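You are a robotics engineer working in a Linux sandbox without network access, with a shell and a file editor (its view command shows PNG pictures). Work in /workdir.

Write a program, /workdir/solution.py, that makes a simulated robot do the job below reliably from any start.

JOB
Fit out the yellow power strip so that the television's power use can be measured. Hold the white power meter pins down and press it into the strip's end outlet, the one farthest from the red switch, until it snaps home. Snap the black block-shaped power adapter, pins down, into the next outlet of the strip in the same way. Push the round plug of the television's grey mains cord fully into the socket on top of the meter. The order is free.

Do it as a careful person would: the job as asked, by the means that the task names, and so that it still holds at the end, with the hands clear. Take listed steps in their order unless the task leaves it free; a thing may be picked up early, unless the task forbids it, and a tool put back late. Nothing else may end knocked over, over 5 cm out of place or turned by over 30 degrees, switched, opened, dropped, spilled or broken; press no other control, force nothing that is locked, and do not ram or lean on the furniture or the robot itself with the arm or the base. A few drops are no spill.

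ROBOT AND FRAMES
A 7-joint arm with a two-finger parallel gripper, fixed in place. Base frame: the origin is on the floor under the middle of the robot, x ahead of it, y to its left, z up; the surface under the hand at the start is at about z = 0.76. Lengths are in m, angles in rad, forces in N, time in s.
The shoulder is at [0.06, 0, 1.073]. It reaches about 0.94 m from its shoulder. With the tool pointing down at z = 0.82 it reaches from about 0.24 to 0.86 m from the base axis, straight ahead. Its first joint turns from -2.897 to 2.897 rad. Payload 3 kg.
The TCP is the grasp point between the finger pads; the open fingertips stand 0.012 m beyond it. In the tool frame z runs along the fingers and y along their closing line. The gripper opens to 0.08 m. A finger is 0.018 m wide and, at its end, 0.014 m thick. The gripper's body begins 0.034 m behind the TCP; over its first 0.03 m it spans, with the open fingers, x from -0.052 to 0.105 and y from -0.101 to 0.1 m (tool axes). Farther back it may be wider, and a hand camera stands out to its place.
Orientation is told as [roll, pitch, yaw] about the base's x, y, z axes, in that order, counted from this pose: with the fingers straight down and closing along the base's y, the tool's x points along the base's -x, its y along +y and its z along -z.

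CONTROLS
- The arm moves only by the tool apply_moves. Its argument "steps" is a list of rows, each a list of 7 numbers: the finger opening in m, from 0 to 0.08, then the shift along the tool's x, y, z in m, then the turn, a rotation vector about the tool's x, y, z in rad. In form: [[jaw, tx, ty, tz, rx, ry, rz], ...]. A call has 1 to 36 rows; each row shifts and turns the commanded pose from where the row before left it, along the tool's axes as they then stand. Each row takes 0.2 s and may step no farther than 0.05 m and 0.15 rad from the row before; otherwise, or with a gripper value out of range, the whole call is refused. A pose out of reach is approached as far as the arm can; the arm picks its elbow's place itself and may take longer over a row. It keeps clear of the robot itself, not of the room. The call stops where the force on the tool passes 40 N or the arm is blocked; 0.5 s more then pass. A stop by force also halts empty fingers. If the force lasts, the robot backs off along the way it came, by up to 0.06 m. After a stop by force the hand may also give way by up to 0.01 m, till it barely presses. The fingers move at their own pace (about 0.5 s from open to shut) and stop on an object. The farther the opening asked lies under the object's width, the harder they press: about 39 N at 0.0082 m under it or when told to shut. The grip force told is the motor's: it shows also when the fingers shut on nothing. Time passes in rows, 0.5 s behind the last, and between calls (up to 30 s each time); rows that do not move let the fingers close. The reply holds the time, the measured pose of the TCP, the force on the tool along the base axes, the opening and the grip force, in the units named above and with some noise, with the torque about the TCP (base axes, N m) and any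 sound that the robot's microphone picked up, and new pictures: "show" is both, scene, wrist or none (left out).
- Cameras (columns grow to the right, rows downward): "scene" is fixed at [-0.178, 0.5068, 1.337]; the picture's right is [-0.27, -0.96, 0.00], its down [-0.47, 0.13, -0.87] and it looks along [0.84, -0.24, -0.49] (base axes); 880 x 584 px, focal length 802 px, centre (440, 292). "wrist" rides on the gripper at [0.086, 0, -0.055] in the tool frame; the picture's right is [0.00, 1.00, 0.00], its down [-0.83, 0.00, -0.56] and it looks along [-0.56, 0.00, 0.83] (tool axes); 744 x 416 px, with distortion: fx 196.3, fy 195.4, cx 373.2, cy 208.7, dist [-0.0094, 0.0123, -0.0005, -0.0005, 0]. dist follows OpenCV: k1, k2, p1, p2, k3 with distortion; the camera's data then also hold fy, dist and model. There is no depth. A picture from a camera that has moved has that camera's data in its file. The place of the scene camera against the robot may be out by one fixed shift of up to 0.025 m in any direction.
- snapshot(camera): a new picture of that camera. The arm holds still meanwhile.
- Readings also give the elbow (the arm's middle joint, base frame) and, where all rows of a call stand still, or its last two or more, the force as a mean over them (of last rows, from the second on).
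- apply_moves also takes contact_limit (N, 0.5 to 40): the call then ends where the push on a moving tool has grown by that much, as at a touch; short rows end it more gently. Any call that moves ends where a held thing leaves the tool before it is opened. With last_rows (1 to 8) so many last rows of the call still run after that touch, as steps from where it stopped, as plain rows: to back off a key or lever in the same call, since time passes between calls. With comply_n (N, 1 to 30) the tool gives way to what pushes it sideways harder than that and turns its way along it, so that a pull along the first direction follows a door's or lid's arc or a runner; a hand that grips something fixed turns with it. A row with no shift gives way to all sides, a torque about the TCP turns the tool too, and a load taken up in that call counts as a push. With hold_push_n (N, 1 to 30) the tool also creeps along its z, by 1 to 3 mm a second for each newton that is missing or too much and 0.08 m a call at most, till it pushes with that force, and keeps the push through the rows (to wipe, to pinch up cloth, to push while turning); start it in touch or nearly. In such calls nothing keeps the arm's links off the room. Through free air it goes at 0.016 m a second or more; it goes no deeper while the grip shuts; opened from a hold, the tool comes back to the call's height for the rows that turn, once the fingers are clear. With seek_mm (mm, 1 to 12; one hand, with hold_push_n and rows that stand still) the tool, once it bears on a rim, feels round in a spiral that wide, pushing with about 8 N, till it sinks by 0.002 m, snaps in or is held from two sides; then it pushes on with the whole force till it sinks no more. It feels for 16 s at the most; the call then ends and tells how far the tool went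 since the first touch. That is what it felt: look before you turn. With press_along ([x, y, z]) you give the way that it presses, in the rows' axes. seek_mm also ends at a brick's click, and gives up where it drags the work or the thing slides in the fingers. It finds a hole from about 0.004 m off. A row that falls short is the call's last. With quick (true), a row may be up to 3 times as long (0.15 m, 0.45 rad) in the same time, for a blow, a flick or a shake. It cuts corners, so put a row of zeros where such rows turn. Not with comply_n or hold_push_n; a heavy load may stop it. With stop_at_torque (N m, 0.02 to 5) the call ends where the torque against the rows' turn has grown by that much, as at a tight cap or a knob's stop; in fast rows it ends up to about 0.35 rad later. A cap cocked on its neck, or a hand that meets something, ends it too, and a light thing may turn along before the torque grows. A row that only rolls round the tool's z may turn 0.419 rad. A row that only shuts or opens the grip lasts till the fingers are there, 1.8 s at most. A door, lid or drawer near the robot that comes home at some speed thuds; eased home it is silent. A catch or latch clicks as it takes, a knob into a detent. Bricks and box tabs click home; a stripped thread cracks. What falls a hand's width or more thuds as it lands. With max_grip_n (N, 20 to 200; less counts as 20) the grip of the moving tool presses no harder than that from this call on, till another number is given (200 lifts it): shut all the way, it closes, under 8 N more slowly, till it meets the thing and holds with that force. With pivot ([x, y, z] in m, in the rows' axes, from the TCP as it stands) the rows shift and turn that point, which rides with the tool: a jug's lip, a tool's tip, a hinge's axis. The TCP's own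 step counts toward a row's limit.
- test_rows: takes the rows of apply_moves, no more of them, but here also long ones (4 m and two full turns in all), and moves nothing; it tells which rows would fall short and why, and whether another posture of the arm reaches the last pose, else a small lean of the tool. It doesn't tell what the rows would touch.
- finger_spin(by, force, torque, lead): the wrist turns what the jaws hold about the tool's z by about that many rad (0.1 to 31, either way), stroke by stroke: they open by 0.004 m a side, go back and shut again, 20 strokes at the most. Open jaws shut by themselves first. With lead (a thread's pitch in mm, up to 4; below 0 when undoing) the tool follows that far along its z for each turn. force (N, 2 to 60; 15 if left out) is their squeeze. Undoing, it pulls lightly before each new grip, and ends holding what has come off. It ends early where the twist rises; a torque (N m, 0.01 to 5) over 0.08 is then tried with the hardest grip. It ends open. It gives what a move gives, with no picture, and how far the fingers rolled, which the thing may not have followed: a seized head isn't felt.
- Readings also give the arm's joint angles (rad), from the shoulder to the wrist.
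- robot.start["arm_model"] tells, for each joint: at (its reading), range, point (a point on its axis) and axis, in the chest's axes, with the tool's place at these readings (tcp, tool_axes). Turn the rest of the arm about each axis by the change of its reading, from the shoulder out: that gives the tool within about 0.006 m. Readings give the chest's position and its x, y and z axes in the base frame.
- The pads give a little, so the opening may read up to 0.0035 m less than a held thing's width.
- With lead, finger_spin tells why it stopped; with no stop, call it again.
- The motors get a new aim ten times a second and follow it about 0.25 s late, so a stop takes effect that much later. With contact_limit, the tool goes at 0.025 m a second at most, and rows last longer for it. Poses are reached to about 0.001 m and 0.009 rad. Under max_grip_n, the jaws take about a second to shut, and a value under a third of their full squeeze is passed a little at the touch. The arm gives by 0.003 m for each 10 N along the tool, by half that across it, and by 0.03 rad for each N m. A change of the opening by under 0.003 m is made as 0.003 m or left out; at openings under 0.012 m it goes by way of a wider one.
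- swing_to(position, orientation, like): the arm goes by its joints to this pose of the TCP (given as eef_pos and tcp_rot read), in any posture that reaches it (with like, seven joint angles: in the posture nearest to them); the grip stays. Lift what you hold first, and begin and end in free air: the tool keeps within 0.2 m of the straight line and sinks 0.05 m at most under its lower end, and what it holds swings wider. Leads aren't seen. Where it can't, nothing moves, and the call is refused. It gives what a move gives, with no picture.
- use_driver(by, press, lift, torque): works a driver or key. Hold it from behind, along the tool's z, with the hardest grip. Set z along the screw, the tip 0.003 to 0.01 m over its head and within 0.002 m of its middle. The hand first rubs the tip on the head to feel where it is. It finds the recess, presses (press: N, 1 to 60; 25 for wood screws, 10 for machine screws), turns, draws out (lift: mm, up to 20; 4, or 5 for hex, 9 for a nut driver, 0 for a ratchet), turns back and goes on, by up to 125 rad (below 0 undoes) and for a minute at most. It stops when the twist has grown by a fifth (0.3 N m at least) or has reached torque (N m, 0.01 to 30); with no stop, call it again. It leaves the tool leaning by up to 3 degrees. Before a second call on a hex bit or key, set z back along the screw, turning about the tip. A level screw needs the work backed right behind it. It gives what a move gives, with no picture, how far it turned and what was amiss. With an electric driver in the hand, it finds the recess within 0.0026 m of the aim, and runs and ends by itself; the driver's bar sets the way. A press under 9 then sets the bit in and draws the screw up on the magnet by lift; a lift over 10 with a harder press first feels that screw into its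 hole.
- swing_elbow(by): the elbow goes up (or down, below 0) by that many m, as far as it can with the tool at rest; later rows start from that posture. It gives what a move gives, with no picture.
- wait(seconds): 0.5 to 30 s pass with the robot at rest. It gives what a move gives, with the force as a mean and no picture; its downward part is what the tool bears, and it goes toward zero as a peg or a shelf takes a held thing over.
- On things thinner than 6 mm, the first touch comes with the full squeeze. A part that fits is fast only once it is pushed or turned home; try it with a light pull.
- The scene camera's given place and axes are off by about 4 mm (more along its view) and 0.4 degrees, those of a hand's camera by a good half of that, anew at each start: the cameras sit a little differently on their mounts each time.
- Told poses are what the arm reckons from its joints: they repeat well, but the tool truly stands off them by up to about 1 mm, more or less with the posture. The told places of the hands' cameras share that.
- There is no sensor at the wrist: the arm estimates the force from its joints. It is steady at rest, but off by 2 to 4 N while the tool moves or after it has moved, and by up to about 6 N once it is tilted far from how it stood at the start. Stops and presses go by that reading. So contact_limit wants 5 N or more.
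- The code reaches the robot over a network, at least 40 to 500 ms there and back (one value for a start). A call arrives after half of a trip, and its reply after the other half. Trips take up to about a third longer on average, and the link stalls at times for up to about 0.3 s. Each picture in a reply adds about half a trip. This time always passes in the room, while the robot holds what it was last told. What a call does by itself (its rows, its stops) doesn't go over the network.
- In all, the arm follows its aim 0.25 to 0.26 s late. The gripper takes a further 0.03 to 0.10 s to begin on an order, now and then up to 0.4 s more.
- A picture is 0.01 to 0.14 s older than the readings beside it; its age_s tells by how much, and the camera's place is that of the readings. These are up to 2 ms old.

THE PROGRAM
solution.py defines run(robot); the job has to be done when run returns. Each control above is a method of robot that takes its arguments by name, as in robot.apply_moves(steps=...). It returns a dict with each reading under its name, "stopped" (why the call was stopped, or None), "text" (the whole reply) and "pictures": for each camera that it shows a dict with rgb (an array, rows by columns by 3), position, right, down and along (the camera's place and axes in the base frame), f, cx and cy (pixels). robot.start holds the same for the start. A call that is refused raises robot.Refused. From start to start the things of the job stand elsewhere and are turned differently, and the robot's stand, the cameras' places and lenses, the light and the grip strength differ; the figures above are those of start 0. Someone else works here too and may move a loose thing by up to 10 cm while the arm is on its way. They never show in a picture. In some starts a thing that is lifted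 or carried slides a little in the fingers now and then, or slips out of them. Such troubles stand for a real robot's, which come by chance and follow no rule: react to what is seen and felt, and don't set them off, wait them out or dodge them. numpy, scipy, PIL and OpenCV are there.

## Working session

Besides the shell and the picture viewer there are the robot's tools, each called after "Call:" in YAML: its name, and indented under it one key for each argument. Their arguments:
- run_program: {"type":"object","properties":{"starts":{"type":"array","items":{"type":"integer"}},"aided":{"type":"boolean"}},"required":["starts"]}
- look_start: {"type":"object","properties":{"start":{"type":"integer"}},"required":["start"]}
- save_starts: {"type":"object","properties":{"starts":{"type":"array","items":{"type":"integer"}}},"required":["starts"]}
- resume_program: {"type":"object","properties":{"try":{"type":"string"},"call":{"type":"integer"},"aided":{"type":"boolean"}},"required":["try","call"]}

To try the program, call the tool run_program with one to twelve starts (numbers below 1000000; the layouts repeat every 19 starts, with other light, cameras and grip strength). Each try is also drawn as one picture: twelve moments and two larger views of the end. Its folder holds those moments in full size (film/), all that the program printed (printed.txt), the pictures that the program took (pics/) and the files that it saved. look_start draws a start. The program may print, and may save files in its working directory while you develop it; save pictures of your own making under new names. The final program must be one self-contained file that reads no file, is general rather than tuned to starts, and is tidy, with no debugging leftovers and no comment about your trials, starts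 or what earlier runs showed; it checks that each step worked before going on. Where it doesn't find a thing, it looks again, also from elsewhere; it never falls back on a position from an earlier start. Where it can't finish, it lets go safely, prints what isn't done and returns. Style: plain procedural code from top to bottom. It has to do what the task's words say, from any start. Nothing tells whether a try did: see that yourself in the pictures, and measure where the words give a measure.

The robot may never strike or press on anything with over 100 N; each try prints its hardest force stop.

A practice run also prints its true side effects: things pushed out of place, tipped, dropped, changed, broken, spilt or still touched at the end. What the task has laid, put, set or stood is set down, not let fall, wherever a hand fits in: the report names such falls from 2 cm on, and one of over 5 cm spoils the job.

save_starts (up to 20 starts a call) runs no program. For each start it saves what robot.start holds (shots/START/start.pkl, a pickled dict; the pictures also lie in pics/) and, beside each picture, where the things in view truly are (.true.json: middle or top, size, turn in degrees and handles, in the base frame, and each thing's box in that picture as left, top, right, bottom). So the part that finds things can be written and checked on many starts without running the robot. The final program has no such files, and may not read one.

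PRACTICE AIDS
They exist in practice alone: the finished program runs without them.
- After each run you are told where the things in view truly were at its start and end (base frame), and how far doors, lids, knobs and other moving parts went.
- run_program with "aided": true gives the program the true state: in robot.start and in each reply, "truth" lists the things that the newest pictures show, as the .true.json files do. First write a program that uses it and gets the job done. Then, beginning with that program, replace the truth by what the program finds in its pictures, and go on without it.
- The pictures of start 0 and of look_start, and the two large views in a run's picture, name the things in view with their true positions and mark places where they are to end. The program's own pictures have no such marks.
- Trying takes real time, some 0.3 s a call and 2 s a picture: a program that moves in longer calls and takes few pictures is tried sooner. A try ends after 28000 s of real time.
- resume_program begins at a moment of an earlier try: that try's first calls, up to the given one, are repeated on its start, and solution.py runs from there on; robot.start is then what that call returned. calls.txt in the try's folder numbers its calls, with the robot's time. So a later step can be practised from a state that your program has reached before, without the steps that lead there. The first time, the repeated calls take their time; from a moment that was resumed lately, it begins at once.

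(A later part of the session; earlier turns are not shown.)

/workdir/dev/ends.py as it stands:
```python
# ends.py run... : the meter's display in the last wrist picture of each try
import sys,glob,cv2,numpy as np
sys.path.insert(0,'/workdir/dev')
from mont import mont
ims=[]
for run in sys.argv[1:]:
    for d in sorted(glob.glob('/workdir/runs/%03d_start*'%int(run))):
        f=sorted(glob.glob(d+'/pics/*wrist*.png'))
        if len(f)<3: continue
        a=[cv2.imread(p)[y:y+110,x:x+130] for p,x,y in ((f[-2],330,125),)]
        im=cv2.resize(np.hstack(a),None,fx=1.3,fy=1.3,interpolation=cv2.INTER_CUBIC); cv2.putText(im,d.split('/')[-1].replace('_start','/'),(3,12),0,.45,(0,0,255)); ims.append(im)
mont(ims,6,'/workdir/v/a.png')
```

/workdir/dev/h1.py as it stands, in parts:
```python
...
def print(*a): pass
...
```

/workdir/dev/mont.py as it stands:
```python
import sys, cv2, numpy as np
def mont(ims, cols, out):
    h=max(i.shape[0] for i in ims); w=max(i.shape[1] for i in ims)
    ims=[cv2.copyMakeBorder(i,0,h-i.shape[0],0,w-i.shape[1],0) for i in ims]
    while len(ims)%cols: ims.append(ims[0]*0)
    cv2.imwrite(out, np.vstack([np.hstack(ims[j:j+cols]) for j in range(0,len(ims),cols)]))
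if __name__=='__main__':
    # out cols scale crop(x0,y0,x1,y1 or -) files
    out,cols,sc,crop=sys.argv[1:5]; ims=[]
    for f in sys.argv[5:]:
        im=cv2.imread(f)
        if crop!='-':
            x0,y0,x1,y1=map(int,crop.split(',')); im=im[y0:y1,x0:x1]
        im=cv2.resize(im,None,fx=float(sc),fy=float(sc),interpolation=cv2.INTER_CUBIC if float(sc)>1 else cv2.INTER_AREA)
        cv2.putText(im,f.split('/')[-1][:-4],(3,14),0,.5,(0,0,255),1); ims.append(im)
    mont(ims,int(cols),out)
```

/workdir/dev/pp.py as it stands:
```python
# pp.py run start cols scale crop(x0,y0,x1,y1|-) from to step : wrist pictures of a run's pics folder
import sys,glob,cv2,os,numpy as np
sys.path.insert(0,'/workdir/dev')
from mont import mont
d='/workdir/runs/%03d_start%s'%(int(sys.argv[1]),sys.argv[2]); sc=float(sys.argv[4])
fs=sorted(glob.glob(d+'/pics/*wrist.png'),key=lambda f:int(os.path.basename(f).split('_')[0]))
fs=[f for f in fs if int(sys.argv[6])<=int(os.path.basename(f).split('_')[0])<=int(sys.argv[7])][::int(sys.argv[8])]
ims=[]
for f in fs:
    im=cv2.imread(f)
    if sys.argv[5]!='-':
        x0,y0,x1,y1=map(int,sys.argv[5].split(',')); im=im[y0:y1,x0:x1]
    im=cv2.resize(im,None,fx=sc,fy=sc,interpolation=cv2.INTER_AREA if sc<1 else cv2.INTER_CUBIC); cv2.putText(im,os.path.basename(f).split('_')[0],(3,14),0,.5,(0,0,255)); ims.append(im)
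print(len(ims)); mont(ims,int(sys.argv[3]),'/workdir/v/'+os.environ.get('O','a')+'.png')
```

View /workdir/v/a.png

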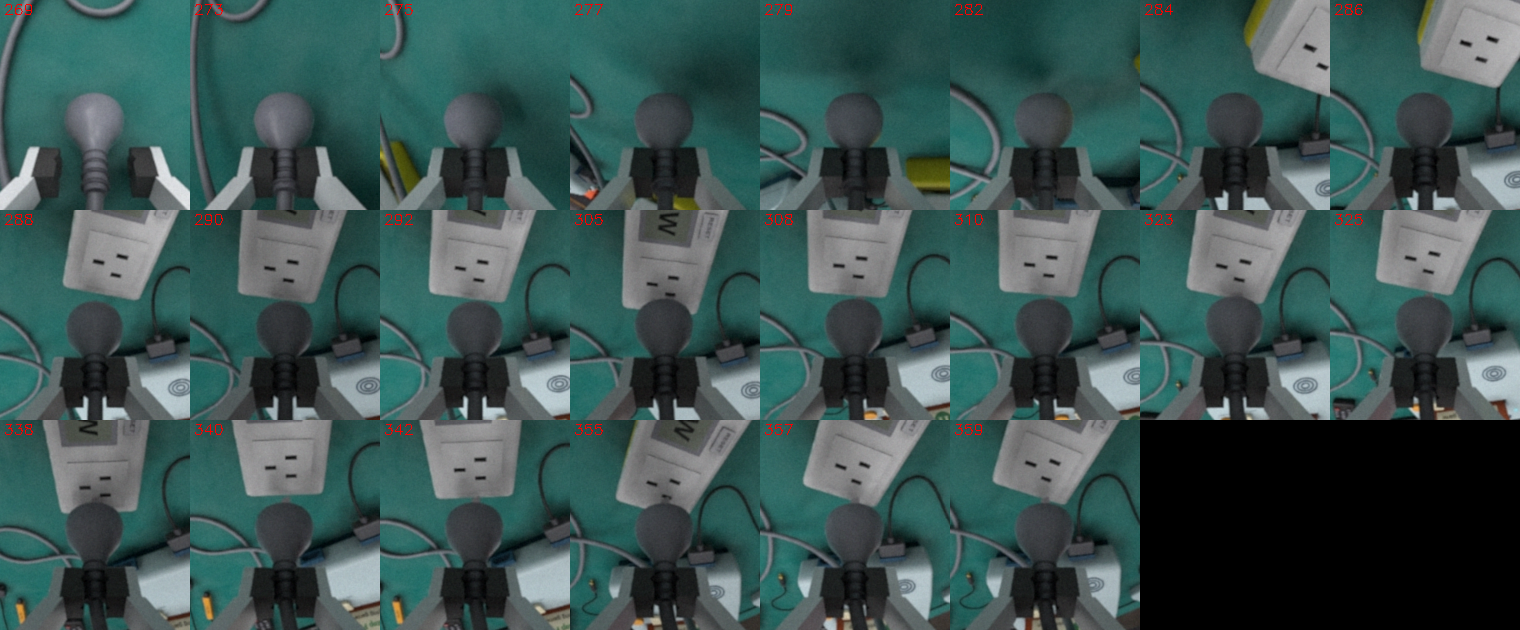

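View /workdir/v/b.png

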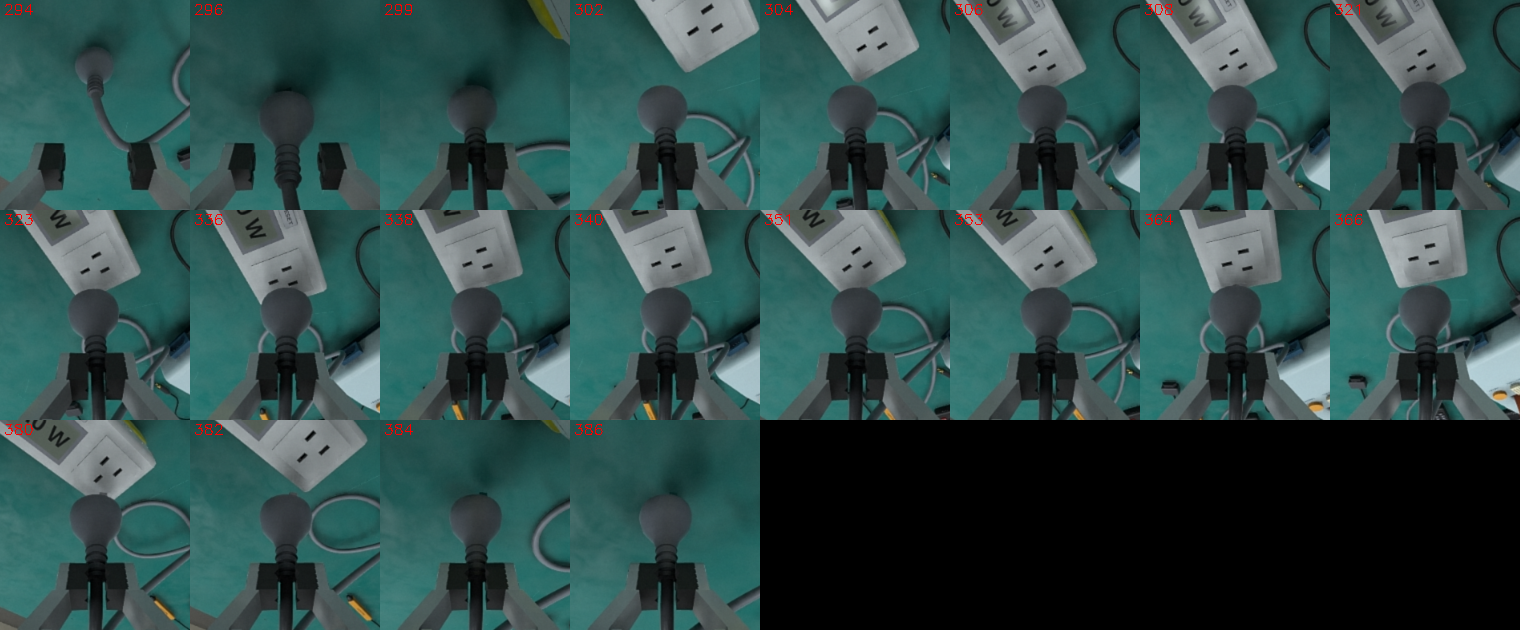

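Call:
run_program:
  starts: [2055,2056,2057,2058,2059,2060,2061,2062,2063,2064,2065,2066]

```text
start 2055: the program ran to its end; ended at 652 s after 295 calls; force stops 0; side effects: none; picture: runs/075_start2055/film.png
truly, at the start (base frame, m): second board outlet middle [0.493, 0.57, 0.794], turned -33.0 degrees; right board outlet middle [0.6, 0.5, 0.794], turned -33.0 degrees; television plug middle [0.774, 0.25, 0.793], turned 108.0 degrees; meter outlet middle [0.427, 0.336, 0.82], turned -52.0 degrees; meter reset key middle [0.416, 0.381, 0.81], slid to -0.0 (shut 0.0, open 0.001); meter mode key middle [0.402, 0.4, 0.804], slid to -0.0 (shut 0.0, open 0.001); power adapter middle [0.379, 0.506, 0.791], turned -45.0 degrees; power meter middle [0.409, 0.359, 0.782], turned -52.0 degrees; power board middle [0.479, 0.579, 0.777], turned -33.0 degrees; power board switch middle [0.348, 0.664, 0.796], turned to 12.0 degrees (shut -12.0, open 12.0)
truly, at the end (base frame, m): television plug middle [0.603, 0.499, 0.857], turned -33.0 degrees; meter outlet middle [0.603, 0.499, 0.838], turned -33.0 degrees; meter reset key middle [0.578, 0.539, 0.84], slid to -0.0 (shut 0.0, open 0.001); meter mode key middle [0.558, 0.552, 0.84], slid to -0.0 (shut 0.0, open 0.001); power meter middle [0.572, 0.519, 0.809], turned -33.0 degrees; power adapter middle [0.491, 0.567, 0.811], turned -33.0 degrees; gamepad plug middle [0.756, 0.521, 0.791], turned -91.0 degrees; power board middle [0.479, 0.579, 0.777], turned -33.0 degrees; console power switch middle [0.862, 0.434, 0.832], slid to 0.012 (shut 0.0, open 0.012); gamepad cord middle [0.772, 0.595, 0.767]; console reset button middle [0.862, 0.402, 0.831], slid to -0.0 (shut 0.0, open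 0.003); game cartridge middle [0.901, 0.474, 0.828], turned -91.0 degrees; sixteen-bit game console middle [0.891, 0.474, 0.794], turned -91.0 degrees; phono plug middle [0.718, 0.735, 0.765], turned -37.0 degrees; adapter cord middle [0.784, 0.701, 0.771]; power board switch middle [0.348, 0.664, 0.796], turned to 12.0 degrees (shut -12.0, open 12.0)
truly, parts that move: meter reset key slides from 0 (shut) to 1 (open) mm: -0 at the start, -0 to -0 on the way, -0 at the end; meter mode key slides from 0 (shut) to 1 (open) mm: -0 at the start, -0 to -0 on the way, -0 at the end; power board switch turns from -12 (shut) to 12 (open) degrees: 12 at the start, 12 to 12 on the way, 12 at the end; console power switch slides from 0 (shut) to 12 (open) mm: 12 at the start, 12 to 12 on the way, 12 at the end; console reset button slides from 0 (shut) to 3 (open) mm: -0 at the start, -0 to -0 on the way, -0 at the end; television remote power key slides from 0 (shut) to 1 (open) mm: -0 at the start, -0 to -0 on the way, -0 at the end; television remote source key slides from 0 (shut) to 1 (open) mm: -0 at the start, -0 to -0 on the way, -0 at the end; television remote one key slides from 0 (shut) to 1 (open) mm: -0 at the start, -0 to -0 on the way, -0 at the end
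The adapter is plugged in.
The power meter is plugged in.
The television plug is plugged in.

start 2056: the program ran to its end; ended at 515 s after 296 calls; force stops 0; side effects: none; picture: runs/075_start2056/film.png
truly, at the start (base frame, m): second board outlet middle [0.563, 0.57, 0.794], turned -33.0 degrees; right board outlet middle [0.671, 0.5, 0.794], turned -33.0 degrees; television plug middle [0.636, 0.241, 0.784], turned -172.0 degrees; meter outlet middle [0.497, 0.337, 0.82], turned -52.0 degrees; meter reset key middle [0.487, 0.382, 0.81], slid to -0.0 (shut 0.0, open 0.001); meter mode key middle [0.472, 0.4, 0.804], slid to -0.0 (shut 0.0, open 0.001); power meter middle [0.48, 0.359, 0.782], turned -52.0 degrees; power adapter middle [0.45, 0.506, 0.791], turned -45.0 degrees; power board middle [0.549, 0.579, 0.777], turned -33.0 degrees; power board switch middle [0.418, 0.664, 0.796], turned to 12.0 degrees (shut -12.0, open 12.0)
truly, at the end (base frame, m): television plug middle [0.672, 0.5, 0.857], turned -33.0 degrees; meter outlet middle [0.671, 0.499, 0.838], turned -33.0 degrees; meter reset key middle [0.646, 0.539, 0.84], slid to -0.0 (shut 0.0, open 0.001); meter mode key middle [0.626, 0.552, 0.84], slid to -0.0 (shut 0.0, open 0.001); power meter middle [0.641, 0.519, 0.809], turned -33.0 degrees; power adapter middle [0.56, 0.568, 0.811], turned -33.0 degrees; power board middle [0.548, 0.58, 0.777], turned -33.0 degrees; gamepad plug middle [0.826, 0.521, 0.791], turned -91.0 degrees; console power switch middle [0.933, 0.435, 0.832], slid to 0.012 (shut 0.0, open 0.012); gamepad cord middle [0.843, 0.595, 0.767]; console reset button middle [0.932, 0.403, 0.831], slid to -0.0 (shut 0.0, open 0.003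); game cartridge middle [0.971, 0.474, 0.828], turned -91.0 degrees; power board switch middle [0.417, 0.665, 0.796], turned to 12.0 degrees (shut -12.0, open 12.0); phono plug middle [0.789, 0.736, 0.765], turned -37.0 degrees; sixteen-bit game console middle [0.961, 0.474, 0.794], turned -91.0 degrees; adapter cord middle [0.854, 0.7, 0.771]
truly, parts that move: meter reset key slides from 0 (shut) to 1 (open) mm: -0 at the start, -0 to -0 on the way, -0 at the end; meter mode key slides from 0 (shut) to 1 (open) mm: -0 at the start, -0 to -0 on the way, -0 at the end; power board switch turns from -12 (shut) to 12 (open) degrees: 12 at the start, 12 to 12 on the way, 12 at the end; console power switch slides from 0 (shut) to 12 (open) mm: 12 at the start, 12 to 12 on the way, 12 at the end; console reset button slides from 0 (shut) to 3 (open) mm: -0 at the start, -0 to -0 on the way, -0 at the end; television remote power key slides from 0 (shut) to 1 (open) mm: -0 at the start, -0 to -0 on the way, -0 at the end; television remote source key slides from 0 (shut) to 1 (open) mm: -0 at the start, -0 to -0 on the way, -0 at the end; television remote one key slides from 0 (shut) to 1 (open) mm: -0 at the start, -0 to -0 on the way, -0 at the end
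The adapter is plugged in.
The power meter is plugged in.
The television plug is plugged in.

start 2057: the program ran to its end; ended at 602 s after 308 calls; force stops 0; side effects: none; picture: runs/075_start2057/film.png
truly, at the start (base frame, m): second board outlet middle [0.528, 0.605, 0.794], turned -33.0 degrees; right board outlet middle [0.635, 0.536, 0.794], turned -33.0 degrees; television plug middle [0.695, 0.335, 0.794], turned 168.0 degrees; meter outlet middle [0.462, 0.372, 0.82], turned -52.0 degrees; meter reset key middle [0.451, 0.417, 0.81], slid to -0.0 (shut 0.0, open 0.001); power meter middle [0.445, 0.394, 0.782], turned -52.0 degrees; meter mode key middle [0.437, 0.435, 0.804], slid to -0.0 (shut 0.0, open 0.001); light pen plug middle [0.767, 0.203, 0.767], turned 45.0 degrees
truly, at the end (base frame, m): television plug middle [0.639, 0.535, 0.857], turned -33.0 degrees; meter outlet middle [0.638, 0.534, 0.838], turned -33.0 degrees; meter reset key middle [0.613, 0.574, 0.84], slid to -0.0 (shut 0.0, open 0.001); meter mode key middle [0.592, 0.587, 0.84], slid to -0.0 (shut 0.0, open 0.001); power meter middle [0.608, 0.554, 0.809], turned -33.0 degrees; power adapter middle [0.526, 0.603, 0.811], turned -33.0 degrees; power board middle [0.514, 0.615, 0.777], turned -33.0 degrees; gamepad plug middle [0.791, 0.557, 0.791], turned -91.0 degrees; console power switch middle [0.897, 0.47, 0.832], slid to 0.012 (shut 0.0, open 0.012); gamepad cord middle [0.808, 0.63, 0.767]; game cartridge middle [0.936, 0.509, 0.828], turned -91.0 degrees; power board switch middle [0.383, 0.699, 0.796], turned to 12.0 degrees (shut -12.0, open 12.0); sixteen-bit game console middle [0.926, 0.509, 0.794], turned -91.0 degrees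; phono plug middle [0.753, 0.771, 0.765], turned -35.0 degrees; adapter cord middle [0.819, 0.735, 0.771]; phono plug middle [0.766, 0.786, 0.765], turned -27.0 degrees
truly, parts that move: meter reset key slides from 0 (shut) to 1 (open) mm: -0 at the start, -0 to -0 on the way, -0 at the end; meter mode key slides from 0 (shut) to 1 (open) mm: -0 at the start, -0 to -0 on the way, -0 at the end; power board switch turns from -12 (shut) to 12 (open) degrees: 12 at the start, 12 to 12 on the way, 12 at the end; universal remote mute key slides from 0 (shut) to 1 (open) mm: -0 at the start, -0 to -0 on the way, -0 at the end; console power switch slides from 0 (shut) to 12 (open) mm: 12 at the start, 12 to 12 on the way, 12 at the end; console reset button slides from 0 (shut) to 3 (open) mm: -0 at the start, -0 to -0 on the way, -0 at the end; television remote source key slides from 0 (shut) to 1 (open) mm: -0 at the start, -0 to -0 on the way, -0 at the end; television remote power key slides from 0 (shut) to 1 (open) mm: -0 at the start, -0 to -0 on the way, -0 at the end
The adapter is plugged in.
The power meter is plugged in.
The television plug is plugged in.

start 2058: the program ran to its end; ended at 549 s after 332 calls; force stops 0; side effects: none; picture: runs/075_start2058/film.png
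truly, at the start (base frame, m): second board outlet middle [0.458, 0.535, 0.794], turned -33.0 degrees; right board outlet middle [0.565, 0.465, 0.794], turned -33.0 degrees; television plug middle [0.54, 0.33, 0.783], turned 62.0 degrees; meter outlet middle [0.391, 0.301, 0.82], turned -52.0 degrees; meter reset key middle [0.381, 0.346, 0.81], slid to -0.0 (shut 0.0, open 0.001); power meter middle [0.374, 0.323, 0.782], turned -52.0 degrees; meter mode key middle [0.366, 0.364, 0.804], slid to -0.0 (shut 0.0, open 0.001); light pen plug middle [0.696, 0.132, 0.767], turned 45.0 degrees
truly, at the end (base frame, m): television plug middle [0.568, 0.463, 0.857], turned -34.0 degrees; meter outlet middle [0.567, 0.462, 0.838], turned -34.0 degrees; meter reset key middle [0.542, 0.503, 0.84], slid to -0.0 (shut 0.0, open 0.001); meter mode key middle [0.522, 0.516, 0.84], slid to -0.0 (shut 0.0, open 0.001); power meter middle [0.537, 0.483, 0.809], turned -34.0 degrees; power adapter middle [0.456, 0.531, 0.811], turned -33.0 degrees; gamepad plug middle [0.72, 0.486, 0.791], turned -91.0 degrees; power board middle [0.443, 0.543, 0.777], turned -33.0 degrees; console power switch middle [0.827, 0.399, 0.832], slid to 0.012 (shut 0.0, open 0.012); gamepad cord middle [0.737, 0.559, 0.767]; phono plug middle [0.669, 0.676, 0.765], turned -40.0 degrees; game cartridge middle [0.866, 0.438, 0.828], turned -91.0 degrees; adapter cord middle [0.745, 0.656, 0.77]; sixteen-bit game console middle [0.856, 0.438, 0.794], turned -91.0 degrees; phono plug middle [0.696, 0.714, 0.765], turned -26.0 degrees; phono plug middle [0.814, 0.277, 0.765], turned 164.0 degrees
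truly, parts that move: meter reset key slides from 0 (shut) to 1 (open) mm: -0 at the start, -0 to -0 on the way, -0 at the end; meter mode key slides from 0 (shut) to 1 (open) mm: -0 at the start, -0 to -0 on the way, -0 at the end; console reset button slides from 0 (shut) to 3 (open) mm: -0 at the start, -0 to -0 on the way, -0 at the end; console power switch slides from 0 (shut) to 12 (open) mm: 12 at the start, 12 to 12 on the way, 12 at the end; power board switch turns from -12 (shut) to 12 (open) degrees: 12 at the start, 12 to 12 on the way, 12 at the end; universal remote mute key slides from 0 (shut) to 1 (open) mm: -0 at the start, -0 to -0 on the way, -0 at the end; universal remote louder key slides from 0 (shut) to 1 (open) mm: -0 at the start, -0 to -0 on the way, -0 at the end
Starting afresh: the adapter has swung in the fingers.
The adapter is plugged in.
The power meter is plugged in.
The television plug is plugged in.

start 2059: the program ran to its end; ended at 573 s after 278 calls; force stops 0; side effects: none; picture: runs/075_start2059/film.png
truly, at the start (base frame, m): second board outlet middle [0.493, 0.57, 0.794], turned -33.0 degrees; right board outlet middle [0.6, 0.5, 0.794], turned -33.0 degrees; television plug middle [0.601, 0.347, 0.783], turned 63.0 degrees; meter outlet middle [0.427, 0.337, 0.82], turned -52.0 degrees; meter reset key middle [0.416, 0.382, 0.81], slid to -0.0 (shut 0.0, open 0.001); power meter middle [0.409, 0.359, 0.782], turned -52.0 degrees; meter mode key middle [0.402, 0.4, 0.804], slid to -0.0 (shut 0.0, open 0.001); light pen plug middle [0.732, 0.168, 0.767], turned 45.0 degrees
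truly, at the end (base frame, m): television plug middle [0.603, 0.498, 0.857], turned -32.0 degrees; meter outlet middle [0.602, 0.497, 0.838], turned -32.0 degrees; meter reset key middle [0.576, 0.537, 0.84], slid to -0.0 (shut 0.0, open 0.001); meter mode key middle [0.556, 0.55, 0.84], slid to -0.0 (shut 0.0, open 0.001); power meter middle [0.571, 0.517, 0.809], turned -32.0 degrees; power adapter middle [0.491, 0.567, 0.81], turned -33.0 degrees; gamepad plug middle [0.756, 0.521, 0.791], turned -91.0 degrees; power board middle [0.478, 0.579, 0.777], turned -33.0 degrees; console power switch middle [0.862, 0.435, 0.832], slid to 0.012 (shut 0.0, open 0.012); gamepad cord middle [0.772, 0.595, 0.767]; console reset button middle [0.862, 0.403, 0.831], slid to -0.0 (shut 0.0, open 0.003); game cartridge middle [0.901, 0.474, 0.828], turned -91.0 degrees; sixteen-bit game console middle [0.891, 0.474, 0.794], turned -91.0 degrees; phono plug middle [0.718, 0.736, 0.765], turned -37.0 degrees; adapter cord middle [0.783, 0.701, 0.771]; phono plug middle [0.731, 0.75, 0.765], turned -27.0 degrees
truly, parts that move: meter reset key slides from 0 (shut) to 1 (open) mm: -0 at the start, -0 to -0 on the way, -0 at the end; meter mode key slides from 0 (shut) to 1 (open) mm: -0 at the start, -0 to -0 on the way, -0 at the end; power board switch turns from -12 (shut) to 12 (open) degrees: 12 at the start, 12 to 12 on the way, 12 at the end; console power switch slides from 0 (shut) to 12 (open) mm: 12 at the start, 12 to 12 on the way, 12 at the end; console reset button slides from 0 (shut) to 3 (open) mm: -0 at the start, -0 to -0 on the way, -0 at the end; universal remote mute key slides from 0 (shut) to 1 (open) mm: -0 at the start, -0 to -0 on the way, -0 at the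 end; universal remote louder key slides from 0 (shut) to 1 (open) mm: -0 at the start, -0 to -0 on the way, -0 at the end; television remote power key slides from 0 (shut) to 1 (open) mm: -0 at the start, -0 to -0 on the way, -0 at the end
The adapter is plugged in.
The power meter is plugged in.
The television plug is plugged in.

start 2060: the program ran to its end; ended at 558 s after 288 calls; force stops 0; side effects: none; picture: runs/075_start2060/film.png
truly, at the start (base frame, m): second board outlet middle [0.493, 0.57, 0.794], turned -33.0 degrees; right board outlet middle [0.6, 0.5, 0.794], turned -33.0 degrees; television plug middle [0.745, 0.271, 0.793], turned 78.0 degrees; meter outlet middle [0.427, 0.337, 0.82], turned -52.0 degrees; meter reset key middle [0.416, 0.382, 0.81], slid to -0.0 (shut 0.0, open 0.001); meter mode key middle [0.402, 0.4, 0.804], slid to -0.0 (shut 0.0, open 0.001); power meter middle [0.409, 0.359, 0.782], turned -52.0 degrees; power adapter middle [0.379, 0.506, 0.791], turned -45.0 degrees; power board middle [0.478, 0.579, 0.777], turned -33.0 degrees; power board switch middle [0.347, 0.664, 0.796], turned to 12.0 degrees (shut -12.0, open 12.0)
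truly, at the end (base frame, m): television plug middle [0.604, 0.497, 0.857], turned -33.0 degrees; meter outlet middle [0.603, 0.496, 0.838], turned -33.0 degrees; meter reset key middle [0.578, 0.536, 0.84], slid to -0.0 (shut 0.0, open 0.001); meter mode key middle [0.558, 0.549, 0.84], slid to -0.0 (shut 0.0, open 0.001); power meter middle [0.573, 0.516, 0.809], turned -33.0 degrees; power adapter middle [0.492, 0.565, 0.811], turned -33.0 degrees; gamepad plug middle [0.756, 0.521, 0.791], turned -91.0 degrees; power board middle [0.479, 0.577, 0.777], turned -33.0 degrees; console power switch middle [0.862, 0.435, 0.832], slid to 0.012 (shut 0.0, open 0.012); gamepad cord middle [0.772, 0.595, 0.767]; console reset button middle [0.862, 0.403, 0.831], slid to -0.0 (shut 0.0, open 0.003); game cartridge middle [0.901, 0.474, 0.828], turned -91.0 degrees; sixteen-bit game console middle [0.891, 0.474, 0.794], turned -91.0 degrees; phono plug middle [0.718, 0.736, 0.765], turned -35.0 degrees; adapter cord middle [0.783, 0.699, 0.771]; power board switch middle [0.348, 0.662, 0.796], turned to 12.0 degrees (shut -12.0, open 12.0)
truly, parts that move: meter reset key slides from 0 (shut) to 1 (open) mm: -0 at the start, -0 to -0 on the way, -0 at the end; meter mode key slides from 0 (shut) to 1 (open) mm: -0 at the start, -0 to -0 on the way, -0 at the end; power board switch turns from -12 (shut) to 12 (open) degrees: 12 at the start, 12 to 12 on the way, 12 at the end; console power switch slides from 0 (shut) to 12 (open) mm: 12 at the start, 12 to 12 on the way, 12 at the end; console reset button slides from 0 (shut) to 3 (open) mm: -0 at the start, -0 to -0 on the way, -0 at the end; television remote power key slides from 0 (shut) to 1 (open) mm: -0 at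 the start, -0 to -0 on the way, -0 at the end; television remote source key slides from 0 (shut) to 1 (open) mm: -0 at the start, -0 to -0 on the way, -0 at the end; television remote one key slides from 0 (shut) to 1 (open) mm: -0 at the start, -0 to -0 on the way, -0 at the end
The adapter is plugged in.
The power meter is plugged in.
The television plug is plugged in.

start 2061: the program ran to its end; ended at 645 s after 315 calls; force stops 0; side effects: none; picture: runs/075_start2061/film.png
truly, at the start (base frame, m): second board outlet middle [0.528, 0.535, 0.794], turned -33.0 degrees; right board outlet middle [0.636, 0.465, 0.794], turned -33.0 degrees; television plug middle [0.664, 0.383, 0.793], turned -105.0 degrees; meter outlet middle [0.462, 0.301, 0.82], turned -52.0 degrees; light pen plug middle [0.767, 0.132, 0.767], turned 45.0 degrees
truly, at the end (base frame, m): television plug middle [0.638, 0.463, 0.857], turned -34.0 degrees; meter outlet middle [0.638, 0.463, 0.838], turned -34.0 degrees; meter reset key middle [0.613, 0.503, 0.84], slid to -0.0 (shut 0.0, open 0.001); meter mode key middle [0.593, 0.516, 0.84], slid to -0.0 (shut 0.0, open 0.001); power meter middle [0.608, 0.483, 0.809], turned -34.0 degrees; power adapter middle [0.527, 0.531, 0.811], turned -33.0 degrees; gamepad plug middle [0.791, 0.486, 0.791], turned -91.0 degrees; power board middle [0.514, 0.543, 0.777], turned -33.0 degrees; console power switch middle [0.898, 0.399, 0.832], slid to 0.012 (shut 0.0, open 0.012); gamepad cord middle [0.808, 0.559, 0.767]; console reset button middle [0.897, 0.367, 0.831], slid to -0.0 (shut 0.0, open 0.003); game cartridge middle [0.936, 0.438, 0.828], turned -91.0 degrees; sixteen-bit game console middle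 [0.926, 0.438, 0.794], turned -91.0 degrees; phono plug middle [0.753, 0.7, 0.765], turned -36.0 degrees; adapter cord middle [0.819, 0.665, 0.771]; power board switch middle [0.383, 0.628, 0.796], turned to 12.0 degrees (shut -12.0, open 12.0)
truly, parts that move: meter reset key slides from 0 (shut) to 1 (open) mm: -0 at the start, -0 to -0 on the way, -0 at the end; meter mode key slides from 0 (shut) to 1 (open) mm: -0 at the start, -0 to -0 on the way, -0 at the end; console reset button slides from 0 (shut) to 3 (open) mm: -0 at the start, -0 to -0 on the way, -0 at the end; television remote power key slides from 0 (shut) to 1 (open) mm: -0 at the start, -0 to -0 on the way, -0 at the end; power board switch turns from -12 (shut) to 12 (open) degrees: 12 at the start, 12 to 12 on the way, 12 at the end; universal remote mute key slides from 0 (shut) to 1 (open) mm: -0 at the start, -0 to -0 on the way, -0 at the end; console power switch slides from 0 (shut) to 12 (open) mm: 12 at the start, 12 to 12 on the way, 12 at the end
The adapter is plugged in.
The power meter is plugged in.
The television plug is plugged in.

start 2062: the program ran to its end; ended at 1057 s after 631 calls; force stops 0; side effects: none; picture: runs/075_start2062/film.png
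truly, at the start (base frame, m): second board outlet middle [0.458, 0.535, 0.794], turned -33.0 degrees; right board outlet middle [0.565, 0.465, 0.794], turned -33.0 degrees; television plug middle [0.474, 0.344, 0.793], turned -153.0 degrees; meter outlet middle [0.396, 0.302, 0.82], turned -50.0 degrees; power adapter middle [0.344, 0.471, 0.791], turned -45.0 degrees; meter mode key middle [0.369, 0.364, 0.804], slid to -0.0 (shut 0.0, open 0.001); meter reset key middle [0.384, 0.346, 0.81], slid to -0.0 (shut 0.0, open 0.001); power meter middle [0.378, 0.323, 0.782], turned -50.0 degrees; power board switch middle [0.312, 0.628, 0.796], turned to 12.0 degrees (shut -12.0, open 12.0)
truly, at the end (base frame, m): television plug middle [0.569, 0.464, 0.858], turned -32.0 degrees; meter outlet middle [0.568, 0.463, 0.838], turned -32.0 degrees; meter reset key middle [0.542, 0.502, 0.84], slid to -0.0 (shut 0.0, open 0.001); meter mode key middle [0.521, 0.515, 0.84], slid to -0.0 (shut 0.0, open 0.001); power meter middle [0.537, 0.482, 0.809], turned -32.0 degrees; power adapter middle [0.456, 0.532, 0.811], turned -33.0 degrees; gamepad plug middle [0.72, 0.486, 0.791], turned -91.0 degrees; power board middle [0.444, 0.543, 0.777], turned -33.0 degrees; console power switch middle [0.827, 0.399, 0.832], slid to 0.012 (shut 0.0, open 0.012); gamepad cord middle [0.737, 0.559, 0.767]; game cartridge middle [0.866, 0.438, 0.828], turned -91.0 degrees; sixteen-bit game console middle [0.856, 0.438, 0.794], turned -91.0 degrees; phono plug middle [0.683, 0.7, 0.765], turned -37.0 degrees; adapter cord middle [0.749, 0.664, 0.771]; phono plug middle [0.696, 0.715, 0.765], turned -27.0 degrees; phono plug middle [0.814, 0.277, 0.765], turned 164.0 degrees
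truly, parts that move: meter mode key slides from 0 (shut) to 1 (open) mm: -0 at the start, -0 to -0 on the way, -0 at the end; meter reset key slides from 0 (shut) to 1 (open) mm: -0 at the start, -0 to -0 on the way, -0 at the end; power board switch turns from -12 (shut) to 12 (open) degrees: 12 at the start, 12 to 12 on the way, 12 at the end; universal remote mute key slides from 0 (shut) to 1 (open) mm: -0 at the start, -0 to -0 on the way, -0 at the end; console power switch slides from 0 (shut) to 12 (open) mm: 12 at the start, 12 to 12 on the way, 12 at the end; console reset button slides from 0 (shut) to 3 (open) mm: -0 at the start, -0 to -0 on the way, -0 at the end; television remote power key slides from 0 (shut) to 1 (open) mm: -0 at the start, -0 to -0 on the way, -0 at the end; universal remote louder key slides from 0 (shut) to 1 (open) mm: -0 at the start, -0 to -0 on the way, -0 at the end
Starting afresh: the hand met something on its way to the power meter.
Starting afresh: the hand met something on its way to the power meter.
Starting afresh: the television plug is not between the fingers.
The adapter is plugged in.
The power meter is plugged in.
The television plug is plugged in.

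start 2063: the program ran to its end; ended at 657 s after 315 calls; force stops 0; side effects: none; picture: runs/075_start2063/film.png
truly, at the start (base frame, m): second board outlet middle [0.493, 0.57, 0.794], turned -33.0 degrees; right board outlet middle [0.6, 0.5, 0.794], turned -33.0 degrees; television plug middle [0.497, 0.233, 0.793], turned -105.0 degrees; meter outlet middle [0.427, 0.336, 0.82], turned -52.0 degrees; meter mode key middle [0.402, 0.4, 0.804], slid to -0.0 (shut 0.0, open 0.001); meter reset key middle [0.416, 0.381, 0.81], slid to -0.0 (shut 0.0, open 0.001); power meter middle [0.409, 0.359, 0.782], turned -52.0 degrees; power adapter middle [0.379, 0.506, 0.791], turned -45.0 degrees
truly, at the end (base frame, m): television plug middle [0.604, 0.498, 0.857], turned -33.0 degrees; meter outlet middle [0.603, 0.498, 0.838], turned -33.0 degrees; meter reset key middle [0.578, 0.538, 0.84], slid to -0.0 (shut 0.0, open 0.001); meter mode key middle [0.558, 0.551, 0.84], slid to -0.0 (shut 0.0, open 0.001); power meter middle [0.573, 0.518, 0.809], turned -33.0 degrees; power adapter middle [0.492, 0.566, 0.811], turned -33.0 degrees; gamepad plug middle [0.756, 0.521, 0.791], turned -91.0 degrees; power board middle [0.479, 0.579, 0.777], turned -33.0 degrees; console power switch middle [0.862, 0.434, 0.832], slid to 0.012 (shut 0.0, open 0.012); gamepad cord middle [0.772, 0.595, 0.767]; game cartridge middle [0.901, 0.474, 0.828], turned -91.0 degrees; sixteen-bit game console middle [0.891, 0.474, 0.794], turned -91.0 degrees; phono plug middle [0.718, 0.735, 0.765], turned -36.0 degrees; adapter cord middle [0.784, 0.7, 0.771]; phono plug middle [0.731, 0.75, 0.765], turned -26.0 degrees; phono plug middle [0.849,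 0.312, 0.765], turned 164.0 degrees
truly, parts that move: meter mode key slides from 0 (shut) to 1 (open) mm: -0 at the start, -0 to -0 on the way, -0 at the end; meter reset key slides from 0 (shut) to 1 (open) mm: -0 at the start, -0 to -0 on the way, -0 at the end; power board switch turns from -12 (shut) to 12 (open) degrees: 12 at the start, 12 to 12 on the way, 12 at the end; console power switch slides from 0 (shut) to 12 (open) mm: 12 at the start, 12 to 12 on the way, 12 at the end; console reset button slides from 0 (shut) to 3 (open) mm: -0 at the start, -0 to -0 on the way, -0 at the end; universal remote mute key slides from 0 (shut) to 1 (open) mm: -0 at the start, -0 to -0 on the way, -0 at the end; universal remote louder key slides from 0 (shut) to 1 (open) mm: -0 at the start, -0 to -0 on the way, -0 at the end; television remote power key slides from 0 (shut) to 1 (open) mm: -0 at the start, -0 to -0 on the way, -0 at the end
The adapter is plugged in.
The power meter is plugged in.
The television plug is plugged in.

start 2064: the program ran to its end; ended at 544 s after 302 calls; force stops 0; side effects: none; picture: runs/075_start2064/film.png
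truly, at the start (base frame, m): second board outlet middle [0.493, 0.57, 0.794], turned -33.0 degrees; right board outlet middle [0.6, 0.5, 0.794], turned -33.0 degrees; television plug middle [0.507, 0.196, 0.793], turned 96.0 degrees; meter outlet middle [0.427, 0.337, 0.82], turned -52.0 degrees; light pen plug middle [0.732, 0.168, 0.767], turned 45.0 degrees
truly, at the end (base frame, m): television plug middle [0.602, 0.497, 0.857], turned -33.0 degrees; meter outlet middle [0.602, 0.496, 0.838], turned -33.0 degrees; meter reset key middle [0.577, 0.536, 0.84], slid to -0.0 (shut 0.0, open 0.001); meter mode key middle [0.556, 0.549, 0.84], slid to -0.0 (shut 0.0, open 0.001); power meter middle [0.571, 0.516, 0.809], turned -33.0 degrees; power adapter middle [0.491, 0.565, 0.811], turned -33.0 degrees; gamepad plug middle [0.756, 0.521, 0.791], turned -91.0 degrees; power board middle [0.478, 0.578, 0.777], turned -33.0 degrees; console power switch middle [0.862, 0.435, 0.832], slid to 0.012 (shut 0.0, open 0.012); gamepad cord middle [0.772, 0.595, 0.767]; game cartridge middle [0.901, 0.474, 0.828], turned -91.0 degrees; sixteen-bit game console middle [0.891, 0.474, 0.794], turned -91.0 degrees; phono plug middle [0.718, 0.736, 0.765], turned -37.0 degrees; adapter cord middle [0.783, 0.701, 0.771]; power board switch middle [0.348, 0.663, 0.796], turned to 12.0 degrees (shut -12.0, open 12.0); phono plug middle [0.731, 0.75, 0.765], turned -27.0 degrees
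truly, parts that move: television remote power key slides from 0 (shut) to 1 (open) mm: -0 at the start, -0 to -0 on the way, -0 at the end; meter reset key slides from 0 (shut) to 1 (open) mm: -0 at the start, -0 to -0 on the way, -0 at the end; television remote source key slides from 0 (shut) to 1 (open) mm: -0 at the start, -0 to -0 on the way, -0 at the end; console reset button slides from 0 (shut) to 3 (open) mm: -0 at the start, -0 to -0 on the way, -0 at the end; television remote one key slides from 0 (shut) to 1 (open) mm: -0 at the start, -0 to -0 on the way, -0 at the end; television remote two key slides from 0 (shut) to 1 (open) mm: -0 at the start, -0 to -0 on the way, -0 at the end; television remote four key slides from 0 (shut) to 1 (open) mm: -0 at the start, -0 to -0 on the way, -0 at the end; meter mode key slides from 0 (shut) to 1 (open) mm: -0 at the start, -0 to -0 on the way, -0 at the end
The adapter is plugged in.
The power meter is plugged in.
The television plug is plugged in.

start 2065: the program ran to its end; ended at 520 s after 286 calls; force stops 0; side effects: none; picture: runs/075_start2065/film.png
truly, at the start (base frame, m): second board outlet middle [0.493, 0.57, 0.794], turned -33.0 degrees; right board outlet middle [0.6, 0.5, 0.794], turned -33.0 degrees; television plug middle [0.533, 0.294, 0.786], turned 165.0 degrees; meter outlet middle [0.427, 0.336, 0.82], turned -52.0 degrees; dust brush middle [-0.035, 0.742, 0.778], turned -31.0 degrees; power adapter middle [0.379, 0.506, 0.791], turned -45.0 degrees
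truly, at the end (base frame, m): television plug middle [0.604, 0.498, 0.858], turned -34.0 degrees; meter outlet middle [0.603, 0.497, 0.838], turned -34.0 degrees; meter reset key middle [0.578, 0.537, 0.84], slid to -0.0 (shut 0.0, open 0.001); meter mode key middle [0.558, 0.551, 0.84], slid to -0.0 (shut 0.0, open 0.001); power meter middle [0.573, 0.517, 0.809], turned -34.0 degrees; power adapter middle [0.491, 0.566, 0.811], turned -33.0 degrees; gamepad plug middle [0.756, 0.521, 0.791], turned -91.0 degrees; power board middle [0.479, 0.578, 0.777], turned -33.0 degrees; console power switch middle [0.862, 0.434, 0.832], slid to 0.012 (shut 0.0, open 0.012); gamepad cord middle [0.772, 0.595, 0.767]; game cartridge middle [0.901, 0.474, 0.828], turned -91.0 degrees; sixteen-bit game console middle [0.891, 0.474, 0.794], turned -91.0 degrees; phono plug middle [0.718, 0.735, 0.765], turned -37.0 degrees; adapter cord middle [0.783, 0.7, 0.771]; power board switch middle [0.348, 0.663, 0.796], turned to 12.0 degrees (shut -12.0, open 12.0); phono plug middle [0.731, 0.75, 0.765], turned -27.0 degrees
truly, parts that move: power board switch turns from -12 (shut) to 12 (open) degrees: 12 at the start, 12 to 12 on the way, 12 at the end; meter mode key slides from 0 (shut) to 1 (open) mm: -0 at the start, -0 to -0 on the way, -0 at the end; meter reset key slides from 0 (shut) to 1 (open) mm: -0 at the start, -0 to -0 on the way, -0 at the end; universal remote mute key slides from 0 (shut) to 1 (open) mm: -0 at the start, -0 to -0 on the way, -0 at the end; console power switch slides from 0 (shut) to 12 (open) mm: 12 at the start, 12 to 12 on the way, 12 at the end; console reset button slides from 0 (shut) to 3 (open) mm: -0 at the start, -0 to -0 on the way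, -0 at the end; universal remote louder key slides from 0 (shut) to 1 (open) mm: -0 at the start, -0 to -0 on the way, -0 at the end; television remote power key slides from 0 (shut) to 1 (open) mm: -0 at the start, -0 to -0 on the way, -0 at the end
The adapter is plugged in.
The power meter is plugged in.
The television plug is plugged in.

start 2066: the program ran to its end; ended at 562 s after 311 calls; force stops 0; side effects: none; picture: runs/075_start2066/film.png
truly, at the start (base frame, m): second board outlet middle [0.528, 0.605, 0.794], turned -33.0 degrees; right board outlet middle [0.636, 0.536, 0.794], turned -33.0 degrees; television plug middle [0.675, 0.225, 0.793], turned 122.0 degrees; meter outlet middle [0.462, 0.372, 0.82], turned -52.0 degrees; power adapter middle [0.414, 0.542, 0.791], turned -45.0 degrees; meter mode key middle [0.437, 0.435, 0.804], slid to -0.0 (shut 0.0, open 0.001); meter reset key middle [0.452, 0.417, 0.81], slid to -0.0 (shut 0.0, open 0.001); power meter middle [0.445, 0.394, 0.782], turned -52.0 degrees; dust brush middle [0.0, 0.778, 0.778], turned -31.0 degrees
truly, at the end (base frame, m): television plug middle [0.639, 0.535, 0.857], turned -32.0 degrees; meter outlet middle [0.639, 0.534, 0.838], turned -33.0 degrees; meter reset key middle [0.613, 0.574, 0.84], slid to -0.0 (shut 0.0, open 0.001); meter mode key middle [0.593, 0.586, 0.84], slid to -0.0 (shut 0.0, open 0.001); power meter middle [0.608, 0.554, 0.809], turned -33.0 degrees; power adapter middle [0.527, 0.602, 0.811], turned -33.0 degrees; power board middle [0.514, 0.614, 0.777], turned -33.0 degrees; gamepad plug middle [0.791, 0.556, 0.791], turned -91.0 degrees; console power switch middle [0.898, 0.47, 0.832], slid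 to 0.012 (shut 0.0, open 0.012); gamepad cord middle [0.808, 0.63, 0.767]; console reset button middle [0.897, 0.438, 0.831], slid to -0.0 (shut 0.0, open 0.003); game cartridge middle [0.936, 0.509, 0.828], turned -91.0 degrees; sixteen-bit game console middle [0.926, 0.509, 0.794], turned -91.0 degrees; phono plug middle [0.754, 0.771, 0.765], turned -37.0 degrees; adapter cord middle [0.819, 0.735, 0.771]; phono plug middle [0.767, 0.785, 0.765], turned -27.0 degrees
truly, parts that move: meter mode key slides from 0 (shut) to 1 (open) mm: -0 at the start, -0 to -0 on the way, -0 at the end; meter reset key slides from 0 (shut) to 1 (open) mm: -0 at the start, -0 to -0 on the way, -0 at the end; power board switch turns from -12 (shut) to 12 (open) degrees: 12 at the start, 12 to 12 on the way, 12 at the end; universal remote mute key slides from 0 (shut) to 1 (open) mm: -0 at the start, -0 to -0 on the way, -0 at the end; console power switch slides from 0 (shut) to 12 (open) mm: 12 at the start, 12 to 12 on the way, 12 at the end; console reset button slides from 0 (shut) to 3 (open) mm: -0 at the start, -0 to -0 on the way, -0 at the end; universal remote louder key slides from 0 (shut) to 1 (open) mm: -0 at the start, -0 to -0 on the way, -0 at the end; television remote power key slides from 0 (shut) to 1 (open) mm: -0 at the start, -0 to -0 on the way, -0 at the end
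The adapter is plugged in.
The power meter is plugged in.
The television plug is plugged in.
```

```bash
cd /workdir; python3 dev/ends.py 75; cmp solution.py /tmp/final_v4.py && echo same; grep -l afresh runs/07[45]_*/printed.txt | wc -l; grep -H 'afresh\|While' runs/07[45]_*/printed.txt | sed 's/runs.07._start//; s/.printed.txt//'; grep -n '#' solution.py | grep -v -- '-----' | cut -c1-150; O=b python3 dev/pp.py 75 2062 8 0.26 - 380 560 1
```

```text
same
8
2043:Starting afresh: the hand met something on its way to the power meter.
2044:Starting afresh: the power meter is not between the fingers.
2046:Starting afresh: the pins of the television plug do not find the slots.
2046:Starting afresh: the television plug met something on its way.
2046:While putting it back: the television plug could not be carried on.
2048:Starting afresh: the hand was stopped on its way.
2052:Starting afresh: the adapter has swung in the fingers.
2054:Starting afresh: the pins of the television plug do not find the slots.
2058:Starting afresh: the adapter has swung in the fingers.
2062:Starting afresh: the hand met something on its way to the power meter.
2062:Starting afresh: the hand met something on its way to the power meter.
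2062:Starting afresh: the television plug is not between the fingers.
101:SEATED = 0.0035  # a thing that has snapped home is measured no higher than this over its plate
102:CEILING = 0.13  # no loose thing on the table is taller
103:GRAIN = 0.005  # of the height map
109:CORD_ARCH = lattice((-0.02, -0.02, 0.05), (0.02, 0.02, 0.095))  # where the stiff cord bends behind the plug
112:# seat: where it belongs, in the strip's frame; parts: convex pieces of the shape;
113:# channel and sign: the colour step at its edge (0: either way);
114:# mark, girth, anchor: the patch by which it is spotted, the patch's radius and where that lies;
115:# rests: the attitudes in which it may lie, each tried at every yaw_step;
116:# stages: how it may be set down after a tumble, as (steps likely left, axis, angles), and room: with how much round it;
117:# clearance: how high it is carried over what is in its way.
148:# The hand, in the tool's frame; the finger is drawn with its pad at y = 0.
168:ELBOW_UP, ELBOW_ASIDE = 0.1, 1.3  # how far the third joint may turn, in rad
1018:    slack = 0.005 if way.width == NECK_WIDTH else 0.002  # the plug may lie on its own cord
36
```

View /workdir/v/a.png

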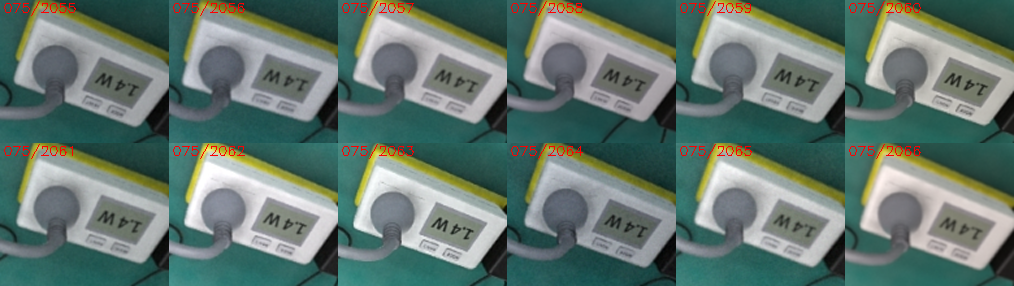

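View /workdir/runs/075_start2062/film.png

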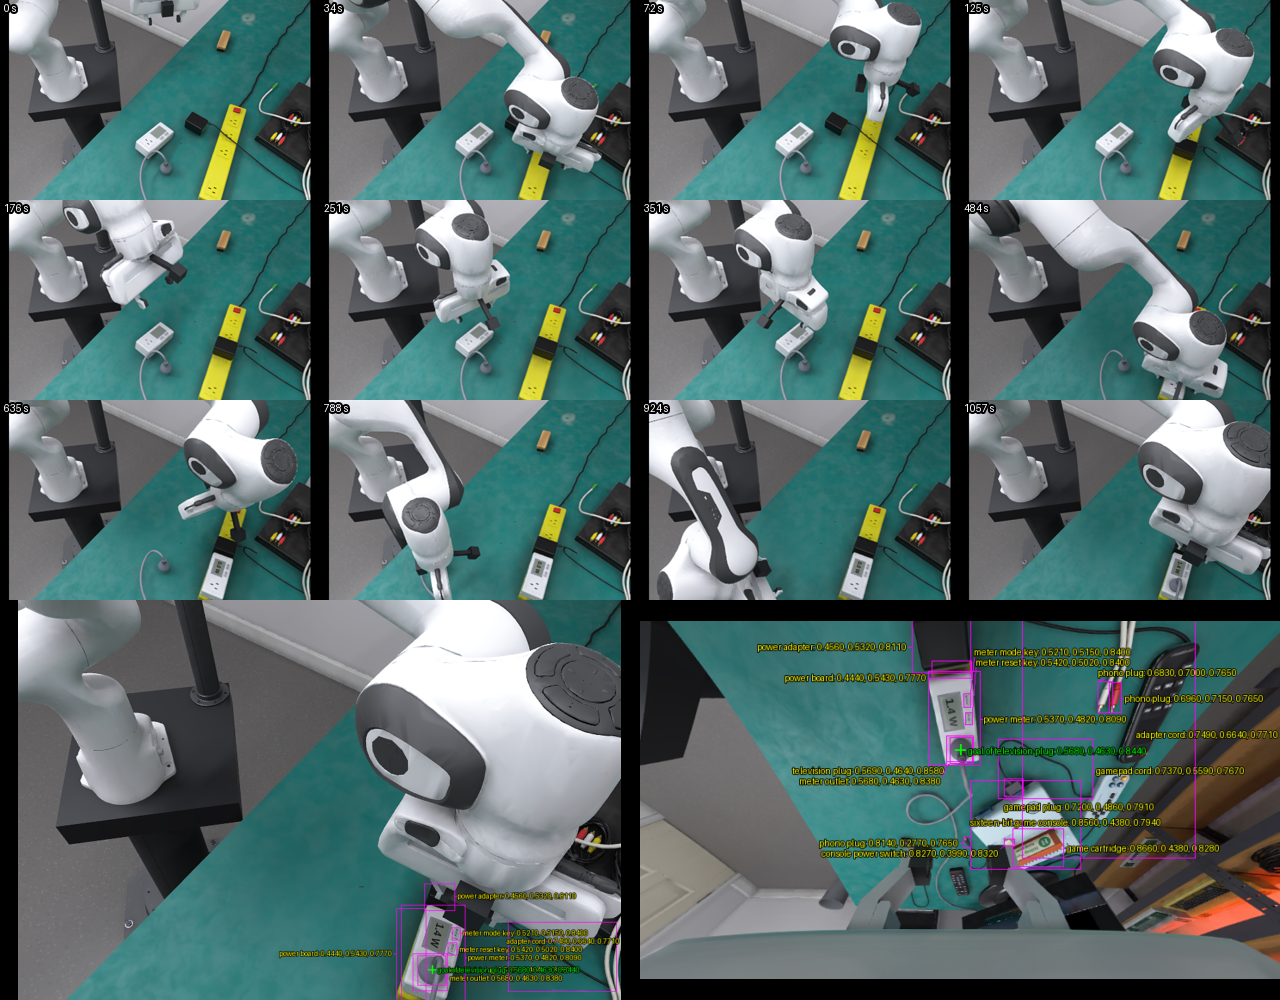

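```bash
cd /workdir && cmp solution.py /tmp/final_v4.py && echo identical && wc -l solution.py && python3 -c "import ast;ast.parse(open('solution.py').read());print('parses')" && grep -nE "open\(|truth|imread|np\.load|pickle|imwrite" solution.py || echo "no file access, no truth"
```

```text
identical
1677 solution.py
parses
no file access, no truth
```

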